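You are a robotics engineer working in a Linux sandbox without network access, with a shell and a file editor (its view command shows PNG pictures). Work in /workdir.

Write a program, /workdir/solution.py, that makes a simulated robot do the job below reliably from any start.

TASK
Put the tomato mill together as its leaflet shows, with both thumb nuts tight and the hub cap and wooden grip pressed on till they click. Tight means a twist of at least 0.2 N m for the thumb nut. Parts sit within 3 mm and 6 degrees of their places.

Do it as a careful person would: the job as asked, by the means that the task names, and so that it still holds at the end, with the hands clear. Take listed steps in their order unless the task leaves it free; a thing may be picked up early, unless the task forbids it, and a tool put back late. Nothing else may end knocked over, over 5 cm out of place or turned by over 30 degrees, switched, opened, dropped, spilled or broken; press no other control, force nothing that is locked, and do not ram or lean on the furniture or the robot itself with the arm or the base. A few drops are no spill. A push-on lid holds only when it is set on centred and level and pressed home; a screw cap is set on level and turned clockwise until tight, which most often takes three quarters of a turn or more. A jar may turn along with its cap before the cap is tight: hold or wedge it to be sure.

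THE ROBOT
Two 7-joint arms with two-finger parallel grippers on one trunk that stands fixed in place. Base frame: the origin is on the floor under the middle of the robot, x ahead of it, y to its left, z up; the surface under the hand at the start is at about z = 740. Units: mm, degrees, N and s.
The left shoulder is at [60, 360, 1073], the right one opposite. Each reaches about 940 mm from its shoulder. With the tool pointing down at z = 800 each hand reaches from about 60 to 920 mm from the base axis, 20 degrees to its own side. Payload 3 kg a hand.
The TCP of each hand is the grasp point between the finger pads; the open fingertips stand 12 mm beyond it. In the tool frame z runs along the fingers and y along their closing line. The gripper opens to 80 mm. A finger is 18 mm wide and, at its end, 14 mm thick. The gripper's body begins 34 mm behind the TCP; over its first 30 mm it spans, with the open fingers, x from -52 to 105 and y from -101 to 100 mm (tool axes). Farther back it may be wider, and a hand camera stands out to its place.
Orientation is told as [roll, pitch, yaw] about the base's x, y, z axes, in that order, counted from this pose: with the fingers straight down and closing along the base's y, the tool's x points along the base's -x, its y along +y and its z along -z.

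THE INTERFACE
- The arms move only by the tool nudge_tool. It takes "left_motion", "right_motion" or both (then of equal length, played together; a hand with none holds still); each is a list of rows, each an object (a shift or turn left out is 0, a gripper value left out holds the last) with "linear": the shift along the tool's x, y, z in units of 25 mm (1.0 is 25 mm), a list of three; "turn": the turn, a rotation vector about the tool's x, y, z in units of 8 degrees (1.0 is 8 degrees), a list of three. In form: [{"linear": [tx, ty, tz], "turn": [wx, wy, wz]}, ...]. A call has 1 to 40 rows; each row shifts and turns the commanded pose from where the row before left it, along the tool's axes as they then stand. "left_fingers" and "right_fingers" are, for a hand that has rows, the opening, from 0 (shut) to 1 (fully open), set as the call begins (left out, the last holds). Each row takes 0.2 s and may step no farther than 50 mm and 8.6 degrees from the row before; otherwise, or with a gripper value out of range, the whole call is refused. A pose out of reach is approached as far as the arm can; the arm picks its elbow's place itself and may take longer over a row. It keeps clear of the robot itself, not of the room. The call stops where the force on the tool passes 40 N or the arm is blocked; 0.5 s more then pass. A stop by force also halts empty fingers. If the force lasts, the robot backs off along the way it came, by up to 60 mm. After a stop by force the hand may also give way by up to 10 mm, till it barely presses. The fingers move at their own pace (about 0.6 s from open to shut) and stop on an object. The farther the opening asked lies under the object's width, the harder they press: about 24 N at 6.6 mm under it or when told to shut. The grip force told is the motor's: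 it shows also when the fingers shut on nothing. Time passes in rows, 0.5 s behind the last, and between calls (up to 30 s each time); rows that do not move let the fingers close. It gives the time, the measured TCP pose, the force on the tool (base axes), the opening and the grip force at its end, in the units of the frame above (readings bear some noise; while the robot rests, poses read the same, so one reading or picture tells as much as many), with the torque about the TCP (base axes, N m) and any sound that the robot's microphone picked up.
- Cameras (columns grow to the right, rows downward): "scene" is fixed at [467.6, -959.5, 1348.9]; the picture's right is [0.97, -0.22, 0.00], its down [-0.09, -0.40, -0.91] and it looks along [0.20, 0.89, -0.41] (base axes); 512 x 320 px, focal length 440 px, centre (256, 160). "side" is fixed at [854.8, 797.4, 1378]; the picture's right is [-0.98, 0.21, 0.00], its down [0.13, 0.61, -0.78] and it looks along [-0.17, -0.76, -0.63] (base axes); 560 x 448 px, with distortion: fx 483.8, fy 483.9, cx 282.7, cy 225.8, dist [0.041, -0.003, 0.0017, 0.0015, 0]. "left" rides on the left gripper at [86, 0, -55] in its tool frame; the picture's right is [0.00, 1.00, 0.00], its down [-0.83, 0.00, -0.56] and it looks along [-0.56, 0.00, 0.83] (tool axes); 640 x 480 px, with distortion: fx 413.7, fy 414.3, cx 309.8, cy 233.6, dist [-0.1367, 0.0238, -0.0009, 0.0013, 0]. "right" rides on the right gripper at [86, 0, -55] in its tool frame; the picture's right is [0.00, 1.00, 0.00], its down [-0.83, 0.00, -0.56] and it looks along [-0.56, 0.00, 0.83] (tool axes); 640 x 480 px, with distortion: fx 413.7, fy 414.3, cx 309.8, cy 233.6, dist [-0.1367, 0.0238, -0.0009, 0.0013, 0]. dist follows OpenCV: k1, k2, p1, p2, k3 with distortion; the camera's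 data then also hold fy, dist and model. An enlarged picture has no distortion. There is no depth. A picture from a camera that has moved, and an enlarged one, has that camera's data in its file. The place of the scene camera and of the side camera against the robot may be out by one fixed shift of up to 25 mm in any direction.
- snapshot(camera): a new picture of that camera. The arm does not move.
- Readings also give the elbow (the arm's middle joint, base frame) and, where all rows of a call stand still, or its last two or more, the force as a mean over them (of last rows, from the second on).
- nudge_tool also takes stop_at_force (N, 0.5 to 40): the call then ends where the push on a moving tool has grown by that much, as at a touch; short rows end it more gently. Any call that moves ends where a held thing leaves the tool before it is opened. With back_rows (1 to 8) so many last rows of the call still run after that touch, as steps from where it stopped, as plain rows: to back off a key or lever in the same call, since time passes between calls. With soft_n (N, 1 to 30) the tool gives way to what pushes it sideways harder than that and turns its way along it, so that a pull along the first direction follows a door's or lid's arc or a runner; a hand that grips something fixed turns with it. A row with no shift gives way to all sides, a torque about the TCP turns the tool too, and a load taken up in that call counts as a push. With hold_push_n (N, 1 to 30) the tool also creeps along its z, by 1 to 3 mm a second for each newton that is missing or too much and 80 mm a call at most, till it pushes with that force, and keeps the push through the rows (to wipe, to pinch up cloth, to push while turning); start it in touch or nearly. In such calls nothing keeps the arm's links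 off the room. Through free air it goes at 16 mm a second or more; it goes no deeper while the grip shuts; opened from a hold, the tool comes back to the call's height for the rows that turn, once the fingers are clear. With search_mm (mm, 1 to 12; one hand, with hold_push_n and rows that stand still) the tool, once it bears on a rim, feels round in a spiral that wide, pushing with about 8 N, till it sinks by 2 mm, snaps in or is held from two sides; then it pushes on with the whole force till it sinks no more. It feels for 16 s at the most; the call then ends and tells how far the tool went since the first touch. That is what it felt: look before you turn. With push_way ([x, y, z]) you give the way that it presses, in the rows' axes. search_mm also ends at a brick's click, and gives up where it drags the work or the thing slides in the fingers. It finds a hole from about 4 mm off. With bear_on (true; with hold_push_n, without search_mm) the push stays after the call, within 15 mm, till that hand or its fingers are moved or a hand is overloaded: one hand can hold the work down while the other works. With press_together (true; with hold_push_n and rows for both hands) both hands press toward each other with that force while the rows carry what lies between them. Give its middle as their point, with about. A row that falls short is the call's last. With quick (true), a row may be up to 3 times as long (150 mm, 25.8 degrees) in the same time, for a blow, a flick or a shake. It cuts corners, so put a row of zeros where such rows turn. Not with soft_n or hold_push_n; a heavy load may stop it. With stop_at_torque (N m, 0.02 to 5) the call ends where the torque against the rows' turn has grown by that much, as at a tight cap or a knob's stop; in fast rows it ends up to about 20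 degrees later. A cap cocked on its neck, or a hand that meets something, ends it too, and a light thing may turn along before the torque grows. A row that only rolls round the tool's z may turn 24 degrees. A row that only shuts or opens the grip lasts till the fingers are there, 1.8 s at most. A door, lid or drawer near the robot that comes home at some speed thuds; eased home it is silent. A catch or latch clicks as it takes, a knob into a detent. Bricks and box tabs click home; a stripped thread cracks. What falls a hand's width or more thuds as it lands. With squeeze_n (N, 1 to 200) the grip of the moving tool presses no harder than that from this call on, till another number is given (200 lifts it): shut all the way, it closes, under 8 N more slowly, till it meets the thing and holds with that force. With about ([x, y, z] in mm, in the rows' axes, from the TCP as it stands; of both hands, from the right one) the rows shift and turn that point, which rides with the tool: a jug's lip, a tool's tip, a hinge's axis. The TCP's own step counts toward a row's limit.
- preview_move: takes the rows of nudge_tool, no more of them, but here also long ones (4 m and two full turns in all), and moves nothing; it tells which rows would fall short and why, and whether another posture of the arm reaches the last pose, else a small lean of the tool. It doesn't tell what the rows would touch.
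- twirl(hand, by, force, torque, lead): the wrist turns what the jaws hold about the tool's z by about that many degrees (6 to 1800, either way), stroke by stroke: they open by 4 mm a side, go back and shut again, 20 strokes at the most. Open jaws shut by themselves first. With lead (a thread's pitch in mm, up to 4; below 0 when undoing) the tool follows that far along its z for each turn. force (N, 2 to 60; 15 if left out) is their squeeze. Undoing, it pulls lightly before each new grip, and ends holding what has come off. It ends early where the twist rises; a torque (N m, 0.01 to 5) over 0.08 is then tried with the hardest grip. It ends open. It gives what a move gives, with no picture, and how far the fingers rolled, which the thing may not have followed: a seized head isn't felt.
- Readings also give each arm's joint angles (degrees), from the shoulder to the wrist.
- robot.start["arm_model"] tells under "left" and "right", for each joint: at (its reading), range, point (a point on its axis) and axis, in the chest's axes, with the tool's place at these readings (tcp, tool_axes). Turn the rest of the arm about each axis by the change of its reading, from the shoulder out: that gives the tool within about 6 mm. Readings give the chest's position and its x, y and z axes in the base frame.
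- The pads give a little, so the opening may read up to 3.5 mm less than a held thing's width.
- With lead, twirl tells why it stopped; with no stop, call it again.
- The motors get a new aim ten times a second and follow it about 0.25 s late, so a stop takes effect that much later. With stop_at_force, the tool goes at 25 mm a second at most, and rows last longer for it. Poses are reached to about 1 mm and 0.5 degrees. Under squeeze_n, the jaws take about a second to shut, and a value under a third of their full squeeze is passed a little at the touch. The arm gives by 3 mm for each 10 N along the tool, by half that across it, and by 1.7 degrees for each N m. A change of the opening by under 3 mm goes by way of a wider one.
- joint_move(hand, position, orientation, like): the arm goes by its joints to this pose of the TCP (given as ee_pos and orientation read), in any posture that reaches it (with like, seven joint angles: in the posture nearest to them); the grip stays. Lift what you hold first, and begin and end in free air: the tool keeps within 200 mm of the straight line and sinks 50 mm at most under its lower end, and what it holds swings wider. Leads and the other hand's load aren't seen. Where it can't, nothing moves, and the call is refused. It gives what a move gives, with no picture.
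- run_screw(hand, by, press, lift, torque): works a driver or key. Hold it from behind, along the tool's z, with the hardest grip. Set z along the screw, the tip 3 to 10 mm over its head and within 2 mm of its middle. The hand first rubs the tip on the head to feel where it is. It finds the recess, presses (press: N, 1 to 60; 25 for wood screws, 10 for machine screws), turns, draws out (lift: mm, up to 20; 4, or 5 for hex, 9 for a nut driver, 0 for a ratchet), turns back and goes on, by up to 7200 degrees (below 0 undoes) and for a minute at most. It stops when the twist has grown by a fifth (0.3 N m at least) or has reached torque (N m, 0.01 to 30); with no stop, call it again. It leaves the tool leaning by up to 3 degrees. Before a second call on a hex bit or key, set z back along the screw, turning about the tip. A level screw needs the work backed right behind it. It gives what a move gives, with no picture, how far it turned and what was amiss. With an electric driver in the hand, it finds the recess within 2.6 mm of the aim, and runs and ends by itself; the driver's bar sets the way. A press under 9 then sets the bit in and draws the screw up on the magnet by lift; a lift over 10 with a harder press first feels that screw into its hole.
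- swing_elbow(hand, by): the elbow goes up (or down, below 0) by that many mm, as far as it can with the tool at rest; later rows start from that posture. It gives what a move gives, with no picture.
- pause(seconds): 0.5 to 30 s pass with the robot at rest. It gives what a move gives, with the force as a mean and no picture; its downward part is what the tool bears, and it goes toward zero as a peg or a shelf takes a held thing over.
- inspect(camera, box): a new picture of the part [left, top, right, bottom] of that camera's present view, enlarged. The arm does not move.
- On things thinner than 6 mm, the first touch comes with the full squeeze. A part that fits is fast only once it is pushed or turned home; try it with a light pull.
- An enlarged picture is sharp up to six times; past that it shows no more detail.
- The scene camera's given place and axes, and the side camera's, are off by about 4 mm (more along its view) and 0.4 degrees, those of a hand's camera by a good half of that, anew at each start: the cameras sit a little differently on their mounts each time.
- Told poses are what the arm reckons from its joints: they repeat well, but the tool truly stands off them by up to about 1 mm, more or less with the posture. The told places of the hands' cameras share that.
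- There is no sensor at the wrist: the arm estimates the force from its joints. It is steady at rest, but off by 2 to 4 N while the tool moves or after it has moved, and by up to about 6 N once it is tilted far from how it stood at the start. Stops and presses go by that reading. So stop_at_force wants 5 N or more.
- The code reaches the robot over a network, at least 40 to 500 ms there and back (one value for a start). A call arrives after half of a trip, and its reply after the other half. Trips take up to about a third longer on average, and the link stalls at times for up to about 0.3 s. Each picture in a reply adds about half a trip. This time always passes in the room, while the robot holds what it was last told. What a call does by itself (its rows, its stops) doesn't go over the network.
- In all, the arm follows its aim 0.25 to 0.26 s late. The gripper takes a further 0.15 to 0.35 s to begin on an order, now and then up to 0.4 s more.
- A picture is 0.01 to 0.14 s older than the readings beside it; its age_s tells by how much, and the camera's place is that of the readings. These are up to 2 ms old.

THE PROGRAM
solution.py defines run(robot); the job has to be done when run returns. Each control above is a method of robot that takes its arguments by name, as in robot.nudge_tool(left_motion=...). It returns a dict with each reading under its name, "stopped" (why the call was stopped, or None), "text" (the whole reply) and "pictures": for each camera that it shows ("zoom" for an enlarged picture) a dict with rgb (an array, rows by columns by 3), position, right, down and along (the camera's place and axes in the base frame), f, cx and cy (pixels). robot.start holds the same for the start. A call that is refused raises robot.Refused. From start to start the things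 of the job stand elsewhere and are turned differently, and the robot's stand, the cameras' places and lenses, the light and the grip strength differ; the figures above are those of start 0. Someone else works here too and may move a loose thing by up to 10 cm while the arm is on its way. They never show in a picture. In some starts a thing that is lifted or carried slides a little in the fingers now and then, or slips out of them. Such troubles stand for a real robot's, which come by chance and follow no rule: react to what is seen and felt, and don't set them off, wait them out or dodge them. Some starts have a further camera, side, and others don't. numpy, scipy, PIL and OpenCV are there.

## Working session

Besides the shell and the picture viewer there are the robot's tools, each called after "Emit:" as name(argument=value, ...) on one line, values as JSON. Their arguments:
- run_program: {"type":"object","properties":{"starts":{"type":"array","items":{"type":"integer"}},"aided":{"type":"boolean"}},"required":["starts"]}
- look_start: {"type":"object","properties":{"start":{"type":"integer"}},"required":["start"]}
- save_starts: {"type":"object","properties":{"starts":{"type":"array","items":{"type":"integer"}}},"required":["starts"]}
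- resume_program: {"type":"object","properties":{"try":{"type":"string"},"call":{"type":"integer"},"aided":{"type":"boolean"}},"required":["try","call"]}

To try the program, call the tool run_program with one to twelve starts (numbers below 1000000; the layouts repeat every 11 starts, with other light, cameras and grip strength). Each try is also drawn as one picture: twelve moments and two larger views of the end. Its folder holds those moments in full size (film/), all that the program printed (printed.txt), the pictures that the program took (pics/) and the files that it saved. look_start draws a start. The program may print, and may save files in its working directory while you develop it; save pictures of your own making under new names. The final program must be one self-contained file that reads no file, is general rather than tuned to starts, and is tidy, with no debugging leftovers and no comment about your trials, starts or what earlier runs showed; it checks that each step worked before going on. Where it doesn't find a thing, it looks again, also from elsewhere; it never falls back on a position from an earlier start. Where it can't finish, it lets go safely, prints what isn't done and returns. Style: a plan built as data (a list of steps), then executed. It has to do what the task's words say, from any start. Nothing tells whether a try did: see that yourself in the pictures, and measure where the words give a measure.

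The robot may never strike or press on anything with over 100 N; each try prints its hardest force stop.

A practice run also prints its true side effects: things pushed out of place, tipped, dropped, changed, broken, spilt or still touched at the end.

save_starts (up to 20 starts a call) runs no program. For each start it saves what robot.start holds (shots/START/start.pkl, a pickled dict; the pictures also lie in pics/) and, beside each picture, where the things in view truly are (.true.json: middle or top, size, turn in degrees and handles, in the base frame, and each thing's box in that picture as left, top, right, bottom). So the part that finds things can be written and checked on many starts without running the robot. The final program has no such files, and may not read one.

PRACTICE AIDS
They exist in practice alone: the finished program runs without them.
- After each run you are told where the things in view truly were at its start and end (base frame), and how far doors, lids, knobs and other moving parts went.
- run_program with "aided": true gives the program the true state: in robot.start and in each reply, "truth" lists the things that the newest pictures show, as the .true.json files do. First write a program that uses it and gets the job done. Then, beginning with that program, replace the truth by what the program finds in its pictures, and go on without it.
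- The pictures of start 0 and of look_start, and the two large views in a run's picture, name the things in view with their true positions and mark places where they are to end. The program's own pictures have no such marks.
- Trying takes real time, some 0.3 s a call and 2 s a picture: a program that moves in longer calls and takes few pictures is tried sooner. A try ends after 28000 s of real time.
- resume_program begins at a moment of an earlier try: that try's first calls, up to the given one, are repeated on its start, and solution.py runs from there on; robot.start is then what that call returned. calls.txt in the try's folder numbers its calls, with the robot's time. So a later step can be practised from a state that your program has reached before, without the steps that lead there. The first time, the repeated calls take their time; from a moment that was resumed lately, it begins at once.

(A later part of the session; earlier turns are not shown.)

```bash
cd /workdir; cat src/a_shapes.py src/b_models.py
```

```text
"""Put the tomato mill together.

The left hand builds the mill with its fingers pointing down. The right hand fetches what lies
beyond the left one's reach and watches each fit from the side. Parts are found by matching solid
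models of them to the hand cameras' pictures. Units are mm, degrees and N; poses are 4 x 4 matrices.
"""
import functools
import itertools
from collections import Counter, namedtuple

import cv2
import numpy as np
from scipy import ndimage
from scipy.spatial import cKDTree
from scipy.spatial.transform import Rotation

# ---------------------------------------------------------------- poses

X, Y, Z = np.eye(3)


def pose(at=(0, 0, 0), turn=(0, 0, 0)):
    """A pose from a place and a rotation vector in degrees."""
    T = np.eye(4)
    T[:3, :3] = cv2.Rodrigues(np.radians(np.asarray(turn, float)))[0]
    T[:3, 3] = at
    return T


def inverse(T):
    out = np.eye(4)
    out[:3, :3] = T[:3, :3].T
    out[:3, 3] = -T[:3, 3] @ T[:3, :3]
    return out


def apply(T, points):
    return np.asarray(points, float) @ T[:3, :3].T + T[:3, 3]


def nudged(T, shift=(0, 0, 0), turn=(0, 0, 0)):
    """T shifted along the base axes and turned about its own origin."""
    out = pose(turn=turn) @ T
    out[:3, 3] = T[:3, 3] + shift
    return out


def turn_of(R):
    return np.degrees(Rotation.from_matrix(R[:3, :3]).as_rotvec())


def slid_to(T, other):
    """T moved toward the other pose as far as a level slide and a turn about the vertical go."""
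    return nudged(T, (other - T)[:3, 3] * (1, 1, 0), turn_of(other @ inverse(T)) * Z)


def heading(v):
    return float(np.degrees(np.arctan2(v[1], v[0])))


def towards(angle):
    return np.array([np.cos(np.radians(angle)), np.sin(np.radians(angle)), 0.0])


def wrap(angle, period=360):
    return (angle + period / 2) % period - period / 2


def tilt_of(T):
    return float(np.degrees(np.arccos(np.clip(T[2, 2], -1, 1))))


def unit(v):
    return v / (np.linalg.norm(v, axis=-1, keepdims=True) + 1e-12)


def flat(v):
    return float(np.hypot(v[0], v[1]))


def few(points, count=40):
    return points[::len(points) // count + 1]


def dots(a, b):
    return np.einsum("...i,...i->...", a, b)


# ---------------------------------------------------------------- solid models


class Solid:
    """A regular section with the given radius at each height, drawn out along x and y by stretch."""

    def __init__(self, profile, sides=64, at=None, stretch=(0, 0), hollow=False, tone="steel"):
        self.r, self.z = np.array(profile, float).T
        self.sides, self.stretch, self.hollow, self.tone = sides, np.array(stretch, float), hollow, tone
        self.at = np.eye(4) if at is None else at
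        self.back = inverse(self.at)

    def depth(self, points):
        p = apply(self.back, points)
        x, y = (np.maximum(np.abs(p[..., k]) - self.stretch[k], 0) for k in (0, 1))
        if self.sides == 4:
            out = np.maximum(x, y)
        elif self.sides == 6:
            out = np.maximum(x, 0.5 * x + 0.866 * y)
        else:
            out = np.hypot(x, y)
        z = p[..., 2]
        return np.minimum(np.interp(z, self.z, self.r) - out, np.minimum(z - self.z[0], self.z[-1] - z))

    def mesh(self):
        """Rings of corners from the bottom's middle to the top's, and the normals of the faces between."""
        step = 2 * np.pi / self.sides
        angles = (np.arange(self.sides) + 0.5) * step
        ring = np.stack([np.cos(angles), np.sin(angles)], 1) / (np.cos(step / 2) if self.sides <= 6 else 1)
        r, z = np.r_[0, self.r, 0], np.r_[self.z[0], self.z, self.z[-1]]
        xy = r[:, None, None] * ring + np.sign(ring) * self.stretch * (r > 0)[:, None, None]
        corners = np.dstack([xy, np.repeat(z[:, None], self.sides, 1)])
        slope = unit(np.stack([np.diff(z), -np.diff(r)], 1))
        normals = np.dstack([np.outer(slope[:, 0], np.cos(angles + step / 2)),
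                             np.outer(slope[:, 0], np.sin(angles + step / 2)),
                             np.repeat(slope[:, 1:], self.sides, 1)])
        return apply(self.at, corners), normals @ self.at[:3, :3].T * (-1 if self.hollow else 1)

    def edges(self, step):
        """Points on the mesh's edges, with their directions and the normals on either side."""
        corners, normals = self.mesh()
        rows = []
        for k in range(1, len(corners) - 1):
            ring = np.vstack([corners[k], corners[k][:1]])
            run = np.r_[0, np.cumsum(np.linalg.norm(np.diff(ring, axis=0), axis=1))]
            s = np.arange(step / 2, run[-1], step)
            i = np.searchsorted(run, s) - 1
            way = unit(ring[i + 1] - ring[i])
            rows.append(np.stack([ring[i] + way * (s - run[i])[:, None], way, normals[k - 1, i], normals[k, i]], 1))
            rise = corners[k + 1] - corners[k]
            count = int(round(np.linalg.norm(rise[0]) / step)) if k < len(corners) - 2 else 0
            for share in (np.arange(count) + 0.5) / max(count, 1):
                rows.append(np.stack([corners[k] + share * rise, unit(rise), np.roll(normals[k], 1, 0), normals[k]], 1))
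        return np.concatenate(rows)

    def skin(self, step):
        """Points strewn over the faces, with their normals."""
        corners, normals = self.mesh()
        a, b, c, d = corners[:-1], np.roll(corners, -1, 1)[:-1], corners[1:], np.roll(corners, -1, 1)[1:]
        area = np.linalg.norm(np.cross(d - a, c - b), axis=-1).ravel() / 2
        chance = np.random.default_rng(0)
        count = int(area.sum() / step ** 2) + 4
        i = np.searchsorted(np.cumsum(area), (np.arange(count) + 0.5) / count * area.sum())
        a, b, c, d = (v.reshape(-1, 3)[i] for v in (a, b, c, d))
        s, t = chance.random((2, count, 1))
        return np.stack([(a + s * (b - a)) * (1 - t) + (c + s * (d - c)) * t, normals.reshape(-1, 3)[i]], 1)


def box(low, high, at=None, tone="steel"):
    low, high = np.array(low, float), np.array(high, float)
    half = (high - low) / 2
    r = min(half[:2])
    place = (np.eye(4) if at is None else at) @ pose((low + high) / 2)
    return Solid([(r, -half[2]), (r, half[2])], 4, place, half[:2] - r, tone=tone)


def bore(r, z0, z1, x=0.0, sides=64, tone="steel"):
    return Solid([(r, z0), (r, z1)], sides, pose((x, 0, 0)), hollow=True, tone=tone)


class Shape:
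    """A body made of solids, less the hollow ones."""

    def __init__(self, solids, step=1.5):
        self.solids, self.step = solids, step
        rows = np.concatenate([s.edges(step) for s in solids])
        p, _, a, b = rows.transpose(1, 0, 2)
        crease = dots(a, b) < 0.8
        inside = sum(self.depth(p + 0.3 * (i * a + j * b)) > 0 for i in (1, -1) for j in (1, -1))
        smooth = (self.depth(p + 0.3 * a) < 0) & (self.depth(p - 0.3 * a) > 0)
        keep = np.where(crease, inside % 2 == 1, smooth)
        self.lines, self.crease = rows[keep], crease[keep]
        skins = [s.skin(2 * step) for s in solids]
        tones = np.concatenate([[s.tone] * len(k) for s, k in zip(solids, skins)])
        p, n = np.concatenate(skins).transpose(1, 0, 2)
        keep = (self.depth(p + 0.3 * n) < 0) & (self.depth(p - 0.3 * n) > 0)
        self.skin, self.normals, self.tones = p[keep], n[keep], tones[keep]
        points = np.vstack([self.skin, self.lines[self.crease, 0]])
        self.low, self.high = points.min(0), points.max(0)
        self.middle = (self.low + self.high) / 2
        self.radius = float(np.linalg.norm(points - self.middle, axis=1).max())
        order = np.argsort(-np.linalg.norm(points - self.middle, axis=1))
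        self.cloud = points[order][np.unique(np.round(points[order] / 5), axis=0, return_index=True)[1]]

    def depth(self, points):
        """About how far each point lies inside (below 0: outside)."""
        depth = np.max([s.depth(points) for s in self.solids if not s.hollow], 0)
        for s in self.solids:
            if s.hollow:
                depth = np.minimum(depth, -s.depth(points))
        return depth

    def bottom(self, T):
        """The height of the lowest point in the pose T."""
        return float((self.lines[:, 0] @ T[2, :3]).min() + T[2, 3])

    def outline(self, eye):
        """The edges that face the eye, as points and directions."""
        p, way, a, b = self.lines.transpose(1, 0, 2)
        front_a, front_b = dots(eye - p, a) > 0, dots(eye - p, b) > 0
        keep = (front_a != front_b) | self.crease
        return p[keep], way[keep]

    def hides(self, points, eye):
        """Which of the points this body hides from the eye."""
        way = unit(eye - points) + 1e-9
        a, b = (self.low - points) / way, (self.high - points) / way
        near = np.maximum(np.minimum(a, b).max(1), 1.2)
        far = np.minimum(np.maximum(a, b).min(1), np.linalg.norm(eye - points, axis=1))
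        hidden = np.zeros(len(points), bool)
        counts = np.maximum(np.ceil((far - near) / 1.8), 0).astype(int)
        ray = np.repeat(np.arange(len(points)), counts)
        along = near[ray] + 1.8 * (np.arange(len(ray)) - np.repeat(np.cumsum(counts) - counts, counts))
        if len(ray):
            hidden[ray[self.depth(points[ray] + along[:, None] * way[ray]) > 0.25]] = True
        return hidden


POST = 78.0        # the posts' distance from the mill's axis
CRANK = 48.0       # the crank pin's distance from the axis
BLADES = [pose(turn=angle * Z) @ pose((0, 6.3, 9), 46 * X) for angle in (30.5, 150.5, 270.5)]       # of the spindle


def post(x):
    return Solid([(8, 18), (8, 123), (4, 123), (4, 173), (3.2, 173.5), (2.9, 176)], at=pose((x, 0, 0)))


SHAPES = {
    "stand": Shape([Solid([(8, 4), (8, 16), (6, 18)], stretch=(87, 49.5), tone="red"), Solid([(20, 0), (20, 4)]),
                    Solid([(47.3, 18), (47.3, 22)], tone="red"), bore(43, 18, 22, tone="red"),
                    post(POST), post(-POST)], 1.5),
    "cup": Shape([Solid([(41, 0), (41, 52)], tone="white"), bore(38, 3, 52)], 3),
    "bowl": Shape([Solid([(44, 0), (44, 7), (63, 50)]), box((-91, -12, 45), (91, 12, 50)),
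                   Solid([(34, 0), (34, 3), (41, 3), (41, 7), (60, 50)], hollow=True),
                   bore(5, 45, 50, POST), bore(5, 45, 50, -POST)], 2.5),
    "sieve": Shape([Solid([(40, 0), (40, 3), (6, 3), (6, 16), (4.5, 21)])], 2),
    "spindle": Shape([Solid([(11.3, 0), (12, 14), (12, 25)], tone="black"), Solid([(7, 25), (7, 80.5), (6, 81.5)]),
                      Solid([(5.1, 81.5), (5.1, 92), (4.1, 94)], 6), Solid([(3, 94), (3, 100), (2, 102)]),
                      *[box((10.5, -10, -1.7), (36, 10, 1.7), blade, "black") for blade in BLADES],
                      bore(6.5, 0, 19, tone="black")], 1.2),
    "sleeve": Shape([Solid([(9.45, 0), (9.45, 22)], tone="black"), bore(4.5, 0, 22, tone="black")], 1),
    "spring": Shape([Solid([(10.1, 0), (10.1, 40.6)], tone="wire"), bore(8.3, 0, 41, tone="wire")], 1),
    "bridge": Shape([box((-91, -14, 0), (91, 14, 12), tone="red"), bore(7.8, 0, 12, tone="red"),
                     bore(4.9, 0, 12, POST, tone="red"), bore(4.9, 0, 12, -POST, tone="red")], 2),
    "nut": Shape([Solid([(8, 0), (8, 4.4), (13.5, 4.4), (13.5, 13.8)], tone="brass"), bore(4.4, 0, 14, tone="brass")], 1),
    "crank": Shape([Solid([(12.3, 0), (12.3, 12)]), box((8, -6.5, 0), (56, 6.5, 12)), bore(5.4, 0, 12, sides=6),
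                    Solid([(4, 12), (4, 26), (3, 28)], at=pose((CRANK, 0, 0)))], 1),
    "cap": Shape([Solid([(10.3, 0), (10.3, 11.2), (9.6, 12.8), (5, 13.7), (1, 14)], tone="red"), bore(3.3, 0, 9, tone="red")], 1),
    "grip": Shape([Solid([(12.5, 0), (12.5, 31.5), (11.05, 34.6), (1, 35.6)], tone="wood"), bore(4.3, 0, 18, tone="wood")], 1),
}

# Edges of the finger on the tool's +y side, measured from its pad's face.
FINGER_EDGES = np.array([
    [(8.4, 13.4, 9.35), (8.3, 1.5, 9.45)], [(8.68, 14.44, 7.0), (9.02, 14.23, -5.8)],
    [(8.35, 9.36, 8.5), (8.7, 9.35, 0.0)], [(8.6, 7.98, -6.76), (-7.4, 8.0, -6.77)],
    [(-8.4, 0.7, -6.2), (-8.06, 7.4, -6.57)], [(-8.8, 8.5, -7.6), (-10.3, 16.3, -21.5)],
    [(9.0, 16.1, -7.4), (10.0, 22.0, -17.0)]])
FINGER = Shape([box((-9.5, 0, -7), (9.5, 15, 12)),
                box((-11, 0, -26), (11, 8.5, 1), pose((0, 7.3, -6.5), (30, 0, 0))),
                box((-11.5, 15.5, -40), (11.5, 28, -22))], 3)
# What the hand takes up besides its fingers: body, plug, camera with its bracket, wrist and cable.
PALM = Shape([box((-24, -101, -60), (24, 101, -34)), box((-32, -102, -112), (32, 102, -42)),
              box((-53, -30, -85), (-24, 30, -39)), box((70, -16, -85), (108, 16, -44)),
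              box((24, -16, -105), (90, 16, -62)), Solid([(52, -330), (52, -105)]),
              box((-25, 0, -165), (25, 92, -112), pose(turn=(0, 0, -45)))], 4)
# The underside of a ball as thick as the forearm.
BALL = np.array([apply(pose(turn=slope * towards(angle)), -54 * Z)
                 for slope, step in ((0, 360), (28, 60), (60, 30)) for angle in range(0, 360, step)])
```

```bash
cd /workdir; cat src/c_vision.py src/d_search.py
```

```text
# ---------------------------------------------------------------- pictures

TABLE = 740.0
CAMERA = pose((86, 0, -55)) @ pose(turn=(0, -34.2, 0)) @ pose(turn=(0, 0, 90))   # in the tool frame
# Colours as log(red / green) and log(blue / green) against the table's grey, and how far they may stray.
TONES = {"red": (1.25, -0.05, 0.55), "brass": (0.25, -1.2, 0.5), "wood": (0.33, -0.5, 0.2),
         "steel": (0, 0, 0.16), "wire": (0, 0, 0.16), "white": (0.03, -0.05, 0.12), "black": (0, 0, 0.35)}


def finger_bodies(tool, opening):
    return [(FINGER, tool @ pose(turn=(0, 0, angle)) @ pose((0, opening / 2, 0))) for angle in (0, 180)]


def in_sight(points, eye, bodies):
    """Which of the points none of the bodies hides from the eye."""
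    seen = np.ones(len(points), bool)
    rays = unit(points - eye)
    for shape, T in bodies:
        arm = apply(T, shape.middle) - eye
        doubtful = seen & (arm @ arm - (rays @ arm) ** 2 < shape.radius ** 2)
        if doubtful.any():
            back = inverse(T)
            seen[doubtful] = ~shape.hides(apply(back, points[doubtful]), apply(back, eye))
    return seen


class View:
    """A picture of a hand's camera, with the hand's pose and opening when it was taken."""

    def __init__(self, picture, hand, tool, opening, mount=CAMERA, grey=None):
        self.image = np.asarray(picture["rgb"], np.float32)
        self.focal = np.array([picture["f"], picture.get("fy") or picture["f"]], float)
        self.centre = np.array([picture["cx"], picture["cy"]], float) - 0.5
        self.lens = np.zeros(5) if picture.get("dist") is None else np.array(picture["dist"], float)
        self.size = np.array(self.image.shape[1::-1])
        self.hand, self.tool, self.opening, self.grey, self.blockers = hand, tool, opening, grey, []
        self.smooth = cv2.GaussianBlur(self.image, (0, 0), max(0.7, self.focal[0] / 1500))
        self.mount_at(mount)

    def mount_at(self, mount):
        self.camera = self.tool @ mount
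        self.shift(np.eye(4))
        self.fingers = finger_bodies(self.tool, self.opening)
        self.free = np.ones(self.image.shape[:2], np.uint8)
        for shape, T in self.fingers:
            for solid in shape.solids:
                spots = self.project(apply(T, solid.edges(4)[:, 0]), keep=True)
                cv2.fillConvexPoly(self.free, cv2.convexHull(np.round(spots).astype(np.int32)), 0)

    def shift(self, move):
        self.camera = move @ self.camera
        self.eye, self.back = self.camera[:3, 3], inverse(self.camera)

    def project(self, points, keep=False):
        """Pixels of points; those behind the camera or far off its view are sent out of the picture."""
        p = apply(self.back, points)
        depth = np.maximum(p[..., 2], 1)
        x, y = p[..., 0] / depth, p[..., 1] / depth
        k1, k2, p1, p2, _ = self.lens
        r2 = np.minimum(x * x + y * y, 1.7)
        gain = 1 + k1 * r2 + k2 * r2 * r2
        spots = np.stack([x * gain + 2 * p1 * x * y + p2 * (r2 + 2 * x * x),
                          y * gain + p1 * (r2 + 2 * y * y) + 2 * p2 * x * y], -1) * self.focal + self.centre
        return spots if keep else np.where((p[..., 2] > 20)[..., None], spots, -1000)

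    def within(self, spots, border=3):
        return ((spots >= border) & (spots < self.size - 1 - border)).all(-1)

    def sample(self, spots, image=None):
        shape = spots.shape[:-1]
        grid = spots.reshape(len(spots), -1, 2).astype(np.float32)
        out = cv2.remap(self.smooth if image is None else image, grid, None, cv2.INTER_LINEAR,
                        borderMode=cv2.BORDER_REPLICATE)
        return out.reshape(shape + out.shape[2:])

    def sees(self, points, bodies):
        """Which of the points lie in the picture and aren't hidden by the fingers or the bodies."""
        seen = self.within(self.project(points))
        seen[seen] = in_sight(points[seen], self.eye, self.fingers + self.blockers + bodies)
        return seen

    def tone(self, colours, tone):
        """How well colours of this picture go with the named tone, from 0 to 1."""
        red, blue, spread = TONES[tone]
        c = np.log((colours + 6) / (self.grey + 6))
        off_red, off_blue = c[..., 0] - c[..., 1] - red, c[..., 2] - c[..., 1] - blue
        match = np.exp(-(off_red ** 2 + off_blue ** 2) / (2 * spread ** 2))
        if tone == "black":
            match = match * np.clip((-0.25 - c[..., 1]) / 0.35, 0, 1)
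        if tone == "white":
            match = match * np.clip((c[..., 1] + 0.35) / 0.35, 0, 1)
        return match


# ---------------------------------------------------------------- fitting a model to pictures

REACH = 14      # samples on either side of an edge


class Fit(namedtuple("Fit", "pose edges colour shown")):
    """A fitted pose, the shares of its edges that were found and of its colours that match, and how much of it shows."""

    @property
    def quality(self):
        return self.edges * min(1.0, self.colour / 0.3)

    @property
    def good(self):
        return self.quality > 0.38 and self.shown > 0.04


def profiles(view, points, ways, span):
    """Edge strength across each model edge, within span mm, and how a shift of the point moves across it."""
    spots = view.project(points)
    slopes = np.stack([view.project(points + 0.1 * axis) - spots for axis in (X, Y, Z)], -1) / 0.1
    along = np.einsum("nij,nj->ni", slopes, ways)
    weight = np.linalg.norm(along, axis=1)
    along = unit(along)
    across = along[:, ::-1] * (1, -1)
    gradient = np.einsum("ni,nij->nj", across, slopes)
    scale = np.linalg.norm(gradient, axis=1)
    blur = max(1.0, view.focal[0] / 900)
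    pitch = np.maximum(span * scale / (REACH - 2), 0.6 * blur)
    offsets = np.arange(-REACH - 1, REACH + 2)[None, :, None] * pitch[:, None, None] * across[:, None]
    reach = np.maximum(0.4 * scale, 0.9)[:, None, None] * along[:, None]
    colours = sum(view.sample(spots[:, None] + offsets + k * reach) for k in (-1, 0, 1)) / 3
    level = np.sqrt(colours.mean(-1)[:, 1:-1] + 20)
    change = np.linalg.norm(colours[:, 2:] - colours[:, :-2], axis=-1) / level
    floor = max(0.3, 2.0 * np.percentile(change, 30))
    return change, floor, gradient / scale[:, None], pitch / scale, np.minimum(weight / scale, 1), 1 / scale


def peaks(change, floor, pitch):
    """The four strongest edges of each profile: their offsets in mm and their strengths."""
    before, here, after = change[:, :-2], change[:, 1:-1], change[:, 2:]
    top = np.where((here > before) & (here >= after), here, 0)
    best = np.argsort(-top, 1)[:, :4]
    before, here, after, top = (np.take_along_axis(v, best, 1) for v in (before, here, after, top))
    offset = best + 1 - REACH + np.clip(0.5 * (before - after) / np.minimum(before - 2 * here + after, -1e-6), -0.5, 0.5)
    strength = top ** 2 / (top ** 2 + floor ** 2) * (0.35 + 0.65 * top / (top[:, :1] + 1e-6))
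    return offset * pitch[:, None], strength


def fit_edges(edges, T, views, spread, spans, axes=None):
    """Move the pose T till the model's edges lie on the pictures' edges.

    edges(view, T) gives the visible edges in the model's frame. spread is how far T may be out: three
    shifts and three turns along the axes given (the base's, if none). Returns the pose and the share
    of the edges that were found.
    """
    basis = np.kron(np.eye(2), np.eye(3) if axes is None else axes[:3, :3]) * np.maximum(spread, 1e-3)
    start, state, found = T, np.zeros(6), 0.0
    for turn, span in enumerate(spans):
        rows = []
        if turn < 2:
            models = [edges(view, T) for view in views]
        for view, (points, ways) in zip(views, models):
            if len(points) > 5:
                arms = points @ T[:3, :3].T
                change, floor, gradient, pitch, weight, pixel = profiles(view, arms + T[:3, 3], ways @ T[:3, :3].T, span)
                slope = np.hstack([gradient, np.radians(np.cross(arms, gradient))]) @ basis
                rows.append((slope, *peaks(change, floor, pitch), weight, pixel))
        if not rows:
            break
        slope, offset, strength, weight, pixel = (np.concatenate(v) for v in zip(*rows))
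        count, step = len(slope), np.zeros(6)
        grain = np.maximum(0.7 * pixel, 0.15)
        if turn == 0:
            step = best_step(slope, offset, strength * weight[:, None], span)
        for width in np.geomspace(max(span / 5, 0.3), max(span / 12, 0.2), 6):
            width = np.maximum(width, grain)
            miss = offset - (slope @ step)[:, None]
            share = strength * np.exp(-0.5 * (miss / width[:, None]) ** 2)
            total = share.sum(1)
            trust = weight * total / (total + 0.25) / width ** 2 * min(1.0, 16 * len(rows) / count)
            normal = slope.T @ (slope * trust[:, None]) + np.eye(6)
            pull = slope.T @ (trust * (share * miss).sum(1) / (total + 1e-9)) - (state + step)
            step = step + np.linalg.solve(normal, pull)
        miss = (offset - (slope @ step)[:, None]) / np.maximum(grain * 1.3, 0.35)[:, None]
        found = float(np.average((strength * np.exp(-0.5 * miss ** 2)).max(1), weights=weight + 1e-6))
        state = state + step
        move = basis @ state
        T = nudged(start, move[:3], move[3:])
    return T, found


def best_step(slope, offset, strength, span):
    """The step that meets the most edges, out of a grid over the three ways that move them most."""
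    every = max(1, len(slope) // 250)
    slope, offset, strength = slope[::every], offset[::every], strength[::every]
    sizes, ways = np.linalg.eigh(slope.T @ slope / len(slope))
    width = span / 7
    ladders = []
    for size, way in zip(np.sqrt(np.maximum(sizes[-3:], 1e-9)), ways.T[-3:]):
        limit = min(2.5, span / (1.4 * size))
        rungs = int(min(limit * size * 1.4 / width, 7))
        ladders.append(np.outer(np.linspace(-limit, limit, 2 * rungs + 1) * (rungs > 0), way))
    steps = (ladders[0][:, None, None] + ladders[1][None, :, None] + ladders[2][None, None]).reshape(-1, 6)
    grid = np.linspace(-2 * span, 2 * span, 85)
    table = (strength[:, :, None] * np.exp(-0.5 * ((offset[:, :, None] - grid) / width) ** 2)).max(1)
    cells = np.clip(np.round((steps @ slope.T - grid[0]) / (grid[1] - grid[0])), 0, 84).astype(int)
    return steps[np.argmax(table[np.arange(len(slope)), cells].mean(1) - 0.004 * (steps ** 2).sum(1))]


def fit(bodies, views, spread, others=(), spans=(5, 2, 1), axes=None, near=None):
    """Fit the bodies as one to the views, and tell the first one's pose.

    others are bodies that may hide them; near, if given, picks the points of theirs that count.
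    """
    start = bodies[0][1]
    members = [(shape, inverse(start) @ T) for shape, T in bodies]

    def pick(view, T, points, most):
        """Of points in the first body's frame, a fair sample, and which of that sample the view shows."""
        wanted = np.flatnonzero(near(apply(T, points))) if near else np.arange(len(points))
        wanted = wanted[::view.within(view.project(apply(T, points[wanted]))).sum() // most + 1]
        return wanted, view.sees(apply(T, points[wanted]), [(shape, T @ at) for shape, at in members] + others)

    def edges(view, T):
        lines = [(shape.outline(apply(inverse(T @ at), view.eye)), at) for shape, at in members]
        points = np.vstack([apply(at, points) for (points, _), at in lines])
        ways = np.vstack([ways @ at[:3, :3].T for (_, ways), at in lines])
        wanted, seen = pick(view, T, points, 600)
        return points[wanted[seen]], ways[wanted[seen]]

    T, found = fit_edges(edges, start, views, spread, spans, axes)
    shape, matches, shown = bodies[0][0], [np.zeros(0)], 0.0
    for view in views:
        front = np.flatnonzero(dots(unit(apply(inverse(T), view.eye) - shape.skin), shape.normals) > 0.25)
        wanted, seen = pick(view, T, shape.skin[front] + 0.3 * shape.normals[front], 150)
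        shown, seen = max(shown, seen.sum() / max(len(seen), 1)), front[wanted[seen]]
        for tone in set(shape.tones[seen]):
            spots = view.project(apply(T, shape.skin[seen[shape.tones[seen] == tone]]))
            matches.append(view.tone(view.sample(spots), tone))
    matches = np.concatenate(matches)
    return Fit(T, found, float(matches.mean()) if len(matches) else 0.0, shown)


def best_fit(results):
    return max(results, key=lambda result: result.quality)


def find_mount(views):
    """Where the camera truly sits on the hand, from the fingers' edges in its pictures."""
    share = np.linspace(0, 1, 14)[:, None, None]
    points = (FINGER_EDGES[:, 0] * (1 - share) + FINGER_EDGES[:, 1] * share).reshape(-1, 3)
    ways = np.tile(unit(FINGER_EDGES[:, 1] - FINGER_EDGES[:, 0]), (len(share), 1))
    back = inverse(CAMERA)

    def edges(view, T):
        near = points + (0, view.opening / 2, 0)
        p, w = np.vstack([near, near * (1, -1, 1)]), np.vstack([ways, ways * (1, -1, 1)])
        p, w = apply(back, p), w @ back[:3, :3].T
        seen = view.within(view.project(apply(T, p)))
        return p[seen], w[seen]

    for view in views:
        view.eye, view.back = np.zeros(3), np.eye(4)
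    tries = [fit_edges(edges, pose((0, 0, depth)), views, (3, 3, 4, 0.05, 0.05, 0.3), (7, 2, 1, 0.7))
             for depth in (-10, -5, 0, 5, 10)]
    T, found = max(tries, key=lambda t: t[1])
    return CAMERA @ inverse(T), found


# ---------------------------------------------------------------- searching the table


class Sweep:
    """The edges and tones of several views, laid out on level planes over a patch of the table."""

    def __init__(self, views, low, high, cell):
        self.views, self.cell, self.low = views, cell, np.array(low, float)
        self.knots = np.ceil((np.array(high) - low) / (8 * cell)).astype(int)
        self.shape = tuple(8 * self.knots)
        self.cache = {}

    def places(self, cells=None):
        """Where these cells lie, or all of them."""
        cells = np.moveaxis(np.indices(self.shape), 0, -1) if cells is None else np.asarray(cells)
        return self.low + (cells + 0.5) * self.cell

    def warps(self, z):
        """For each view, the pixels of the plane's cells and whether it shows them."""
        if ("warps", z) not in self.cache:
            knots = self.places(8 * np.moveaxis(np.indices(self.knots), 0, -1) + 3.5)
            points = np.dstack([knots, np.full(self.knots, TABLE + z)])
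            warps = []
            for view in self.views:
                spots = cv2.resize(view.project(points).astype(np.float32), self.shape[::-1])
                shown = cv2.remap(view.free, spots, None, cv2.INTER_NEAREST)
                shown[:4], shown[-4:], shown[:, :4], shown[:, -4:] = 0, 0, 0, 0
                warps.append((view, spots, cv2.erode(shown, None).astype(np.float32)))
            self.cache["warps", z] = [w for w in warps if w[2].any()]
        return self.cache["warps", z]

    def layer(self, what, z):
        """A tone's match, or a part of the edges' structure tensor, averaged over the views."""
        z = 3 * round(z / 3)
        if (what, z) not in self.cache:
            names = (what,) if what in TONES and what != "wire" else ("straight", "slant", "wire")
            totals, count = np.zeros((len(names), *self.shape), np.float32), 1e-3
            for view, spots, shown in self.warps(z):
                colours = view.sample(spots)
                if len(names) == 1:
                    totals += shown * view.tone(colours, what)
                else:
                    gx, gy = (cv2.Sobel(np.log(colours + 25), -1, i, 1 - i, scale=1 / 8) for i in (0, 1))
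                    xx, xy, yy = dots(gx, gx), dots(gx, gy), dots(gy, gy)
                    grey = np.exp(-(np.log((colours[..., 0] + 6) / (colours[..., 2] + 6) * view.grey[2] / view.grey[0]) / 0.25) ** 2)
                    totals += np.array([xx - yy, 2 * xy, (xx + yy) * grey]) * (shown / (xx + yy + 0.003))
                count = count + shown
            self.cache.update({(name, z): total / count for name, total in zip(names, totals)})
        return self.cache[what, z]

    def add(self, score, what, point, factor):
        """Add to each cell's score what the layer shows at this offset from it."""
        (i, j), (n, m) = np.round(point[:2] / self.cell).astype(int), self.shape
        part = self.layer(what, point[2])[max(i, 0):max(n + min(i, 0), 0), max(j, 0):max(m + min(j, 0), 0)]
        score[max(-i, 0):max(-i, 0) + len(part), max(-j, 0):max(-j, 0) + part.shape[1]] += part * float(factor)

    def cover(self, points):
        """The cells within the points' hull, seen from above."""
        cells = np.round((points[:, :2] - self.low) / self.cell - 0.5).astype(np.int32)
        return cv2.fillConvexPoly(np.zeros(self.shape, np.uint8), cv2.convexHull(cells[:, ::-1].copy()), 1) > 0

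    def guesses(self, shape, rest, period, doubt, count):
        """The likeliest poses of a shape that lies as in rest, turned by up to period; doubt lowers a cell's score."""
        rest = nudged(rest, -apply(rest, shape.middle) * (1, 1, 0))
        eye = apply(inverse(rest), (0.1, 0.2, 1e4))
        points, ways = shape.outline(eye)
        keep = ~shape.hides(points, eye) & (np.abs(ways @ rest[2, :3]) < 0.8) & (points @ rest[2, :3] < 60)
        keep = np.flatnonzero(keep)[::keep.sum() // 60 + 1]
        points, ways = apply(rest, points[keep]), np.angle((ways[keep] @ rest[:3, :3].T) @ (1, 1j, 0))
        skin = np.flatnonzero(shape.skin @ rest[2, :3] < 60)
        skin = skin[::len(skin) // 25 + 1]
        best, angles = np.full(self.shape, -1, np.float32), np.zeros(self.shape)
        step = np.degrees(2 * self.cell / np.linalg.norm(points[:, :2], axis=1).max())
        for angle in np.linspace(0, period, int(period / step) + 1, endpoint=False):
            T = pose((0, 0, -TABLE), (0, 0, angle))
            score = np.zeros(self.shape, np.float32)
            for point, twice in zip(apply(T, points), 2 * (ways + np.radians(angle))):
                self.add(score, "straight", point, -np.cos(twice) / len(points))
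                self.add(score, "slant", point, -np.sin(twice) / len(points))
            for point, tone in zip(apply(T @ rest, shape.skin[skin]), shape.tones[skin]):
                self.add(score, tone, point, 0.5 / len(skin))
            angles[score > best] = angle
            best = np.maximum(best, score)
        best -= doubt
        tops = np.argwhere((best == ndimage.maximum_filter(best, int(14 / self.cell))) & (best > 0.25))
        tops = tops[np.argsort(-best[tuple(tops.T)])[:count]]
        return [(float(best[i, j]), pose((*self.places((i, j)), 0), (0, 0, angles[i, j])) @ rest) for i, j in tops]


def table_grey(view):
    """The table's colour in a view of it."""
    points = np.array([(x, y, TABLE) for x in range(560, 900, 12) for y in range(-300, 420, 12)])
    spots = view.project(points)
    return np.median(view.sample(spots[view.within(spots)]), 0)
```

```bash
cd /workdir; cat src/e_hands.py src/f_parts.py
```

```text
# ---------------------------------------------------------------- the hands


class Trouble(Exception):
    """Something didn't go as meant; the step may be tried again after a new look round."""


class Stuck(Trouble):
    """There is no way to move a part as things stand."""


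DOWN = pose(turn=(0, 180, 0))
APART = 245     # how far a wrist keeps from the other hand at rest


def tool_pose(at, yaw, lean=(0, 0, 0)):
    """The fingers straight down at this yaw, then leant over by a level rotation vector."""
    return pose(at, lean) @ pose(turn=(0, 0, yaw)) @ DOWN


def lean_of(T):
    return unit(np.cross(T[:3, 2], Z)) * (180 - tilt_of(T))


def yaw_of(T):
    return heading((pose(turn=-lean_of(T)) @ T @ DOWN)[:3, 0])


def raised(T, height):
    return nudged(T, (0, 0, height))


class Hand:
    """One arm with its gripper and camera. aim is the pose that it was last told to take."""

    def __init__(self, robot, name, readings):
        self.robot, self.name, self.readings = robot, name, readings
        model = robot.start["arm_model"][name]
        self.shoulder = robot.start["chest position"] + np.array(model["point"][1]) @ robot.start["chest axes"]
        self.side = np.sign(self.shoulder[1])
        self.rolls = np.sort(-np.sign(np.dot(model["axis"][6], model["tool_axes"][2])) * np.array(model["range"][6]))
        self.home = tool_pose(self.shoulder + (400, -20 * self.side, 30), 0)
        self.posture = list(readings[name + "_joint angles"])
        self.aim, self.mount, self.grey = self.tool, CAMERA, None
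        self.held, self.hold, self.heard = None, None, ""
        self.carried = None         # the held part's pose in the tool's frame
        self.wide = View(robot.start["pictures"][name], name, self.tool, self.width)

    @property
    def tool(self):
        T = pose(self.readings[self.name + "_ee_pos"])
        T[:3, :3] = Rotation.from_euler("xyz", self.readings[self.name + "_orientation"], degrees=True).as_matrix()
        return T @ DOWN

    @property
    def width(self):
        return self.readings[self.name + "_width"]

    @property
    def twisted(self):
        """Whether the shoulder has wound itself toward its stop, which shortens the arm's reach."""
        return abs(self.readings[self.name + "_joint angles"][0]) > 105

    def bodies(self):
        return [(PALM, self.tool)] + finger_bodies(self.tool, self.width)

    def call(self, control, **arguments):
        reply = getattr(self.robot, control)(**arguments)
        self.readings.update({key: value for key, value in reply.items() if key.startswith(("left_", "right_"))})
        self.heard += str(reply.get("heard") or "")
        return reply

    def yaw(self, T):
        """The yaw of a pose, counted the way that the wrist can turn to it."""
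        straight = heading(T[:3, 3] - self.shoulder) + self.rolls.mean()
        return straight + wrap(yaw_of(T) - straight)

    def reach(self, T):
        """The way from the shoulder to the wrist's middle joint in this pose."""
        flange = T[:3, 3] - 210 * T[:3, 2] - self.shoulder
        return flange - 88 * unit(flange - (flange @ T[:3, 2]) * T[:3, 2])

    def forearm(self, T):
        """Points on the underside of the wrist and the forearm in this pose."""
        reach = self.reach(T)
        across, back = unit(np.cross(T[:3, 2], reach)), 0.42 * Z - 0.9 * unit(reach * (1, 1, 0))
        middles = np.array([(-50, 0), (0, 0), (50, 0), *itertools.product((-25, 25), (50, 100, 150))]) @ [across, back]
        return (self.shoulder + reach + middles[:, None] + BALL).reshape(-1, 3)

    def strain(self, T):
        """How awkward a pose is for the arm; infinite where it is out of reach."""
        stretch = np.linalg.norm(self.reach(T))
        roll = self.yaw(T) - heading(T[:3, 3] - self.shoulder)
        spare = min(roll - self.rolls[0], self.rolls[1] - roll)
        apart = flat(T[:3, 3] - 200 * T[:3, 2] - self.home[:3, 3] * (1, -1, 1))
        if not 280 < stretch < 715 or spare < 10 or apart < APART:
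            return np.inf
        return 2 * max(stretch - 695, 0) + 0.7 * max(35 - spare, 0)

    def line(self, start, goal, pace, swing=8):
        """Poses after start up to goal, at most pace mm and swing degrees apart."""
        a, b = (np.r_[T[:3, 3], lean_of(T), self.yaw(T)] for T in (start, goal))
        change = b - a
        count = max(np.linalg.norm(change[:3]) / pace, (np.linalg.norm(change[3:6]) + abs(change[6])) / swing, 1)
        count = int(np.ceil(count - 1e-6))
        return [tool_pose(p[:3], p[6], p[3:6]) for p in a + np.outer(np.arange(1, count + 1) / count, change)]

    def path(self, corners, pace, swing=8):
        return [T for a, b in zip([self.aim] + corners, corners) for T in self.line(a, b, pace, swing)]

    def rows(self, poses):
        steps = [inverse(a) @ b for a, b in zip([self.aim] + poses, poses)]
        return {self.name + "_motion": [{"linear": (s[:3, 3] / 25).tolist(), "turn": (turn_of(s) / 8).tolist()}
                                        for s in steps]}

    def can_follow(self, corners):
        """Ask the robot whether the arm gets through these poses."""
        return "fall short" not in self.call("preview_move", **self.rows(self.path(corners, 400, 60)))["text"]

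    def follow(self, poses, **options):
        """Go through the poses; tells why the arm stopped, if it did."""
        while poses:
            piece, poses = poses[:40], poses[40:]
            stopped = self.call("nudge_tool", **self.rows(piece), **options)["stopped"]
            emptied = "left the tool" in (stopped or "")
            if self.held and (emptied or self.width < 0.5 * self.hold.grasp.width):
                part, self.held, self.aim = self.held, None, self.tool
                part.pose = None
                raise Trouble(f"the {part.kind} slipped out of the fingers")
            if emptied:     # late news of a slip that is already known
                self.aim = self.tool
                poses = piece[np.argmin([np.linalg.norm(T - self.aim) for T in piece]):] + poses
            elif stopped:
                way = unit(piece[-1][:3, 3] - self.aim[:3, 3])
                straight = "stop_at_force" in options
                self.aim = nudged(self.aim, way * (way @ (self.tool - self.aim)[:3, 3])) if straight else self.tool
                return stopped
            else:
                self.aim = piece[-1]
        return None

    def move(self, corners, pace=45, **options):
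        """Move through free air, and take what the arm ends off its aim into the reckoning."""
        stopped = self.follow(self.path(corners, pace), **options)
        shift, turn = (self.tool - self.aim)[:3, 3], turn_of(self.tool @ inverse(self.aim))
        self.aim = nudged(self.aim, shift - 0.6 * np.clip(shift, -0.8, 0.8), turn - 0.6 * np.clip(turn, -0.4, 0.4))
        if stopped or np.linalg.norm(shift) > 12:
            raise Trouble(f"the {self.name} hand didn't get where it was sent ({stopped or 'out of reach'})")

    def untwist(self):
        """Go home by the joints, in the posture of the start."""
        self.move([raised(self.aim, max(self.home[2, 3] - self.aim[2, 3], 0))])
        reply = self.call("joint_move", hand=self.name, position=self.home[:3, 3].tolist(), orientation=[0, 0, 0],
                          like=self.posture)
        self.aim = self.tool if reply["stopped"] else self.home

    def feel(self, goal, force=6, pace=2):
        """Move straight to the goal, gently; tells whether a touch ended the move."""
        return bool(self.follow(self.path([goal], pace), stop_at_force=force))

    def rub(self, middle, radius, twist):
        """Go once round a small level circle, twisting to and fro."""
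        self.follow([nudged(middle, radius * towards(angle), Z * twist * np.sin(np.radians(2 * angle)))
                     for angle in range(0, 360, 24)] + [middle] * 2)

    def fingers(self, opening):
        """Open to so many mm, or shut with 0."""
        self.follow([self.aim] * (3 if opening == 0 else 2), **{self.name + "_fingers": min(opening / 80, 1.0)})

    def look(self, points=None):
        """A picture of all that the camera sees, or an enlarged one of these points."""
        if points is None:
            picture = self.call("snapshot", camera=self.name)["pictures"][self.name]
        else:
            spots = np.clip(self.wide.project(apply(self.wide.tool @ inverse(self.tool), points)), 0, self.wide.size)
            half = np.array([4, 3]) * np.clip((np.ptp(spots, axis=0) / (8, 6)).max() + 7, 14, 80)
            middle = np.clip((spots.min(0) + spots.max(0)) / 2, half, self.wide.size - half)
            frame = [int(round(v)) for v in (*(middle - half), *(middle + half))]
            picture = self.call("inspect", camera=self.name, box=frame)["pictures"]["zoom"]
        return View(picture, self.name, self.tool, self.width, self.mount, self.grey)


# ---------------------------------------------------------------- the parts and how they are held

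SPARE = 14      # how much wider than a part the fingers open
STEADY = 16     # a part that is let go leaning by no more than so many degrees merely rocks into place
NUT = 26.5      # a thumb nut's width
PITCHES = (0, 13, 26, 38, 45, 64, 77, 90, 103, 116, 154, 167)


class Grasp(namedtuple("Grasp", "pose width cost fits leeway", defaults=(False, STEADY))):
    """The tool's pose in a part's frame, and the part's width there.

    fits: it is good for fitting the part. leeway: how far the part, held so, may lean and still fall the right way.
    """

    @property
    def opening(self):
        return min(self.width + SPARE, 80)


def pinches(width, heights, back, spins=range(0, 360, 15), pitches=PITCHES, x=0, leeway=STEADY):
    """Grasps across an axis: from above, squarely or off the pads' middle, or pitched about the fingers' closing line."""
    ways = [(sign * pitch, 0, behind) for pitch in pitches if pitch for sign in (1, -1) for behind in (back, 8)]
    ways += [(0, aside, back) for aside in (0, -5, 5) if 0 in pitches]
    return [Grasp(pose((x, 0, height), spin * Z) @ pose(turn=pitch * Y) @ DOWN @ pose((aside, 0, -behind)), width,
                  8 * rank + 6 * (behind > back) + 10 * abs(aside) + 2 * x, pitch == aside == x == 0, leeway)
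            for rank, height in enumerate(heights) for spin in spins for pitch, aside, behind in ways]


def bar_pinches(width, offsets, height, back):
    """Grasps across a bar, at its middle or, when that can't be got at, farther along."""
    return [Grasp(pose((sign * offset, 0, height), (0, sign * pitch, 0)) @ DOWN @ pose((0, 0, -back), (0, 0, flip)),
                  width, 1.3 * offset + pitch, offset == pitch == 0)
            for offset in offsets for sign in (1, -1) for pitch in PITCHES[:5] for flip in (0, 180)]


def rim_pinches(width, radius, height, lean, spins):
    """Grasps of a wall from above."""
    return [Grasp(pose(turn=(0, 0, spin)) @ pose((0, radius, height), (-lean, 0, 0)) @ DOWN @ pose(turn=(0, 0, flip)),
                  width, 0, True) for spin in spins for flip in (0, 180)]


def righting(width, frames, pitches, backs, leeway):
    """Grasps for turning a fallen part back: they close along each frame's y and are pitched about it."""
    return [Grasp(frame @ pose(turn=pitch * Y) @ DOWN @ pose((0, 0, -back), (0, 0, flip)), width, 60 + back, False, leeway)
            for frame in frames for pitch in pitches for back in backs for flip in (0, 180)]


def all_round(at):
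    return [pose(turn=spin * Z) @ pose(at) for spin in range(0, 360, 15)]


# period: the turn about its axis that brings a part back to the same look (0: round); flips: both ends are
# alike; rests: the directions in its own frame that may point up when it lies on the table, the right one first.
Kind = namedtuple("Kind", "period flips rests grasps")
KINDS = {
    "stand": Kind(180, False, [Z], []),
    "bridge": Kind(180, True, [Z, Y], bar_pinches(28, (0, 12, 25, 45, 70), 8, 6) + righting(
        12, [pose((x, 0, 6), (-90, 0, 0)) for x in (-50, -20, 20, 50)], (-13, 0, 13, 167, 180, 193), [11], 56)),
    "bowl": Kind(180, False, [Z], rim_pinches(4, 59.7, 46, 24, (-15, 0, 15, 165, 180, 195))),
    "cup": Kind(0, False, [Z, X], rim_pinches(3, 39.5, 50, 0, range(0, 360, 15))
                + righting(3, all_round((0, 39.5, 46)), (-48, 48), [4], STEADY)),
    "spindle": Kind(120, False, [Z, (0.69, 0.69, -0.23)],
                    pinches(14, [71], 3, pitches=PITCHES[:8]) + pinches(14, [58], 5, pitches=PITCHES[2:8])
                    + righting(20, [blade @ pose((32, 0, 0)) for blade in BLADES], range(30, 151, 20), [2], STEADY)
                    + righting(3.4, [blade @ pose((32, 0, 0), 90 * X) for blade in BLADES], range(50, 131, 20), [2], STEADY)),
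    "sieve": Kind(0, False, [Z, (0.45, 0, -0.89)], pinches(11, [17], 3, pitches=PITCHES[:5])
                  + righting(74.5, all_round((13, 0, 1.5)), (108, 118, 128), [12], 64)),
    "crank": Kind(360, False, [Z, (-0.1, 1, 0), (-0.1, -1, 0), (0.27, 0, -0.96)],
                  pinches(24.5, [9.5], 6, (-30, -15, 0, 15, 30, 150, 165, 180, 195, 210), PITCHES[:3])
                  + pinches(8, [23], 5, pitches=PITCHES[:2], x=CRANK)
                  + righting(68.5, [pose((22, 0, 6), (0, 0, yaw)) for yaw in (84, 96)], (-90, -70, -50, 50, 70, 90), (8, 11), 24)
                  + righting(13, [pose((x, 0, 6)) for x in (28, 50)], (120, 135, 164, 190), [6], 72)
                  + righting(12, [pose((x, 0, 6), 90 * X) for x in (0, 26)], (-26, 0, 26, 154, 180, 206), [8], STEADY)),
    "grip": Kind(0, False, [Z, X, -Z], pinches(24, [26, 12], 6)),
    "nut": Kind(0, False, [Z, X, -Z], pinches(NUT, [9], 6, leeway=48) + righting(NUT, all_round(-3 * Z), [152], [0], 48)),
    "sleeve": Kind(0, True, [Z, X], pinches(18.5, [16], 6, leeway=24)),
    "cap": Kind(0, False, [Z, X, -Z], pinches(20, [8.5], 6, leeway=40) + righting(20, all_round(-3 * Z), [152], [0], 40)),
    "spring": Kind(0, True, [Z, X], pinches(20, [35], 5)),
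}
CORES = {"bowl": 65, "crank": 16}       # the radius of a round body that tells nothing of a part's turn
DROOPS = {"crank": 3}                   # by about how many degrees a fitted part hangs down in its play


class Part:
    """A part of the mill. Its pose is None while it isn't known."""

    def __init__(self, kind):
        self.kind, self.shape = kind, SHAPES[kind]
        self.period, self.flips, rests, self.grasps = KINDS[kind]
        self.rests = unit(np.array(rests))
        self.pose, self.fitted, self.clicked = None, False, False
        self.decoys = []        # places where it was looked for in vain

    def points(self, T=None):
        return apply(self.pose if T is None else T, self.shape.cloud)

    def middle(self):
        return apply(self.pose, self.shape.middle)

    def lose(self, T):
        """Note that the part isn't in the pose T, where it was thought to be."""
        self.pose = None
        self.decoys.append(apply(T, self.shape.middle))

    def resting(self, turned, floor=TABLE):
        """The pose raised or lowered till the part just touches the floor."""
        return raised(turned, floor - self.shape.bottom(turned))

    def rest_poses(self, floor=TABLE):
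        """Each way that the part may lie, with the turn after which it looks the same."""
        poses = [pose(turn=unit(np.cross(up, Z) + 1e-6 * Y) * np.degrees(np.arccos(up[2]))) for up in self.rests]
        return [(self.resting(T, floor), self.period if abs(T[2, 2]) > 0.999 else 180 if self.flips else 360) for T in poses]

    def perched(self, T):
        """Whether the part, in this pose, is off the table."""
        return self.shape.bottom(T) > TABLE + 2

    def leaning_poses(self):
        """Ways in which a large part may lean on something low, each with the turn after which it looks the same."""
        return [(self.resting(nudged(T, turn=tilt * way)), 360) for T, period in self.rest_poses() for tilt in (12, 25)
                for way in ((X, -X, Y, -Y) if period else (X,)) if self.shape.radius > 30]

    def turned_over(self, T):
        return T @ pose(2 * self.shape.middle * Z, (0, 180, 0))

    def upright(self):
        return abs(self.pose[2, 2]) > 0.95 if self.flips else self.pose[2, 2] > 0.95

    def fit_turn(self, T, views, others):
        """The pose T turned about the part's axis as its ears or its arm show."""
        if self.kind not in CORES:
            return T
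        result = best_fit(fit([(self.shape, T @ pose(turn=angle * Z))], views, (0.4, 0.4, 0.4, 0.3, 0.7, 3), others,
                              (3, 1.2, 0.8), T, lambda points: np.hypot(*(points - T[:3, 3]).T[:2]) > CORES[self.kind])
                          for angle in (0, -5, 5, -10, 10))
        return result.pose if result.good else T


@functools.cache
def finger_points(opening):
    return np.vstack([apply(T, shape.cloud) for shape, T in finger_bodies(np.eye(4), opening)])


def hand_points(opening):
    return np.vstack([finger_points(round(opening)), PALM.cloud])


class Relief:
    """How high the things on the table stand, cell by cell."""
    CELL, LOW, SHAPE = 2, np.array([380, -560]), (340, 560)

    def __init__(self, points):
        self.heights = {0: np.full(self.SHAPE, TABLE, np.float32)}
        np.maximum.at(self.heights[0], self.cells(points), points[:, 2].astype(np.float32))

    @classmethod
    def cells(cls, points):
        cells = np.clip(((points[..., :2] - cls.LOW) / cls.CELL).astype(int), 0, np.subtract(cls.SHAPE, 1))
        return cells[..., 0], cells[..., 1]

    @classmethod
    def inland(cls, points):
        """How far each cell lies inside the hull of the points."""
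        outline = cv2.convexHull(np.stack(cls.cells(points)[::-1], 1).astype(np.int32))
        return cls.CELL * cv2.distanceTransform(cv2.fillConvexPoly(np.zeros(cls.SHAPE, np.uint8), outline, 1), cv2.DIST_L2, 3)

    def widened(self, berth):
        """The heights with each thing grown by berth mm to all sides."""
        if berth not in self.heights:
            x, y = np.indices((berth // self.CELL * 2 + 1,) * 2) - berth // self.CELL
            disc = np.hypot(x, y) < berth / self.CELL + 0.5
            self.heights[berth] = cv2.dilate(self.heights[0], disc.astype(np.uint8))
        return self.heights[berth]

    def gap(self, points, berth):
        """The least height of the points over anything within berth mm of them."""
        return float((points[:, 2] - self.widened(berth)[self.cells(points)]).min())

    def crowding(self, tool, opening):
        """How tight it is for the open hand to come down to this pose; infinite where it doesn't fit."""
        fingers, palm = apply(tool, finger_points(round(opening))), apply(tool, PALM.cloud)
        for cost, berth in ((0, 14), (6, 8), (20, 4), (45, 2)):
            if self.gap(fingers, berth) > 0.8 and self.gap(palm, berth + 4) > 3.5:
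                return cost
        return np.inf
```

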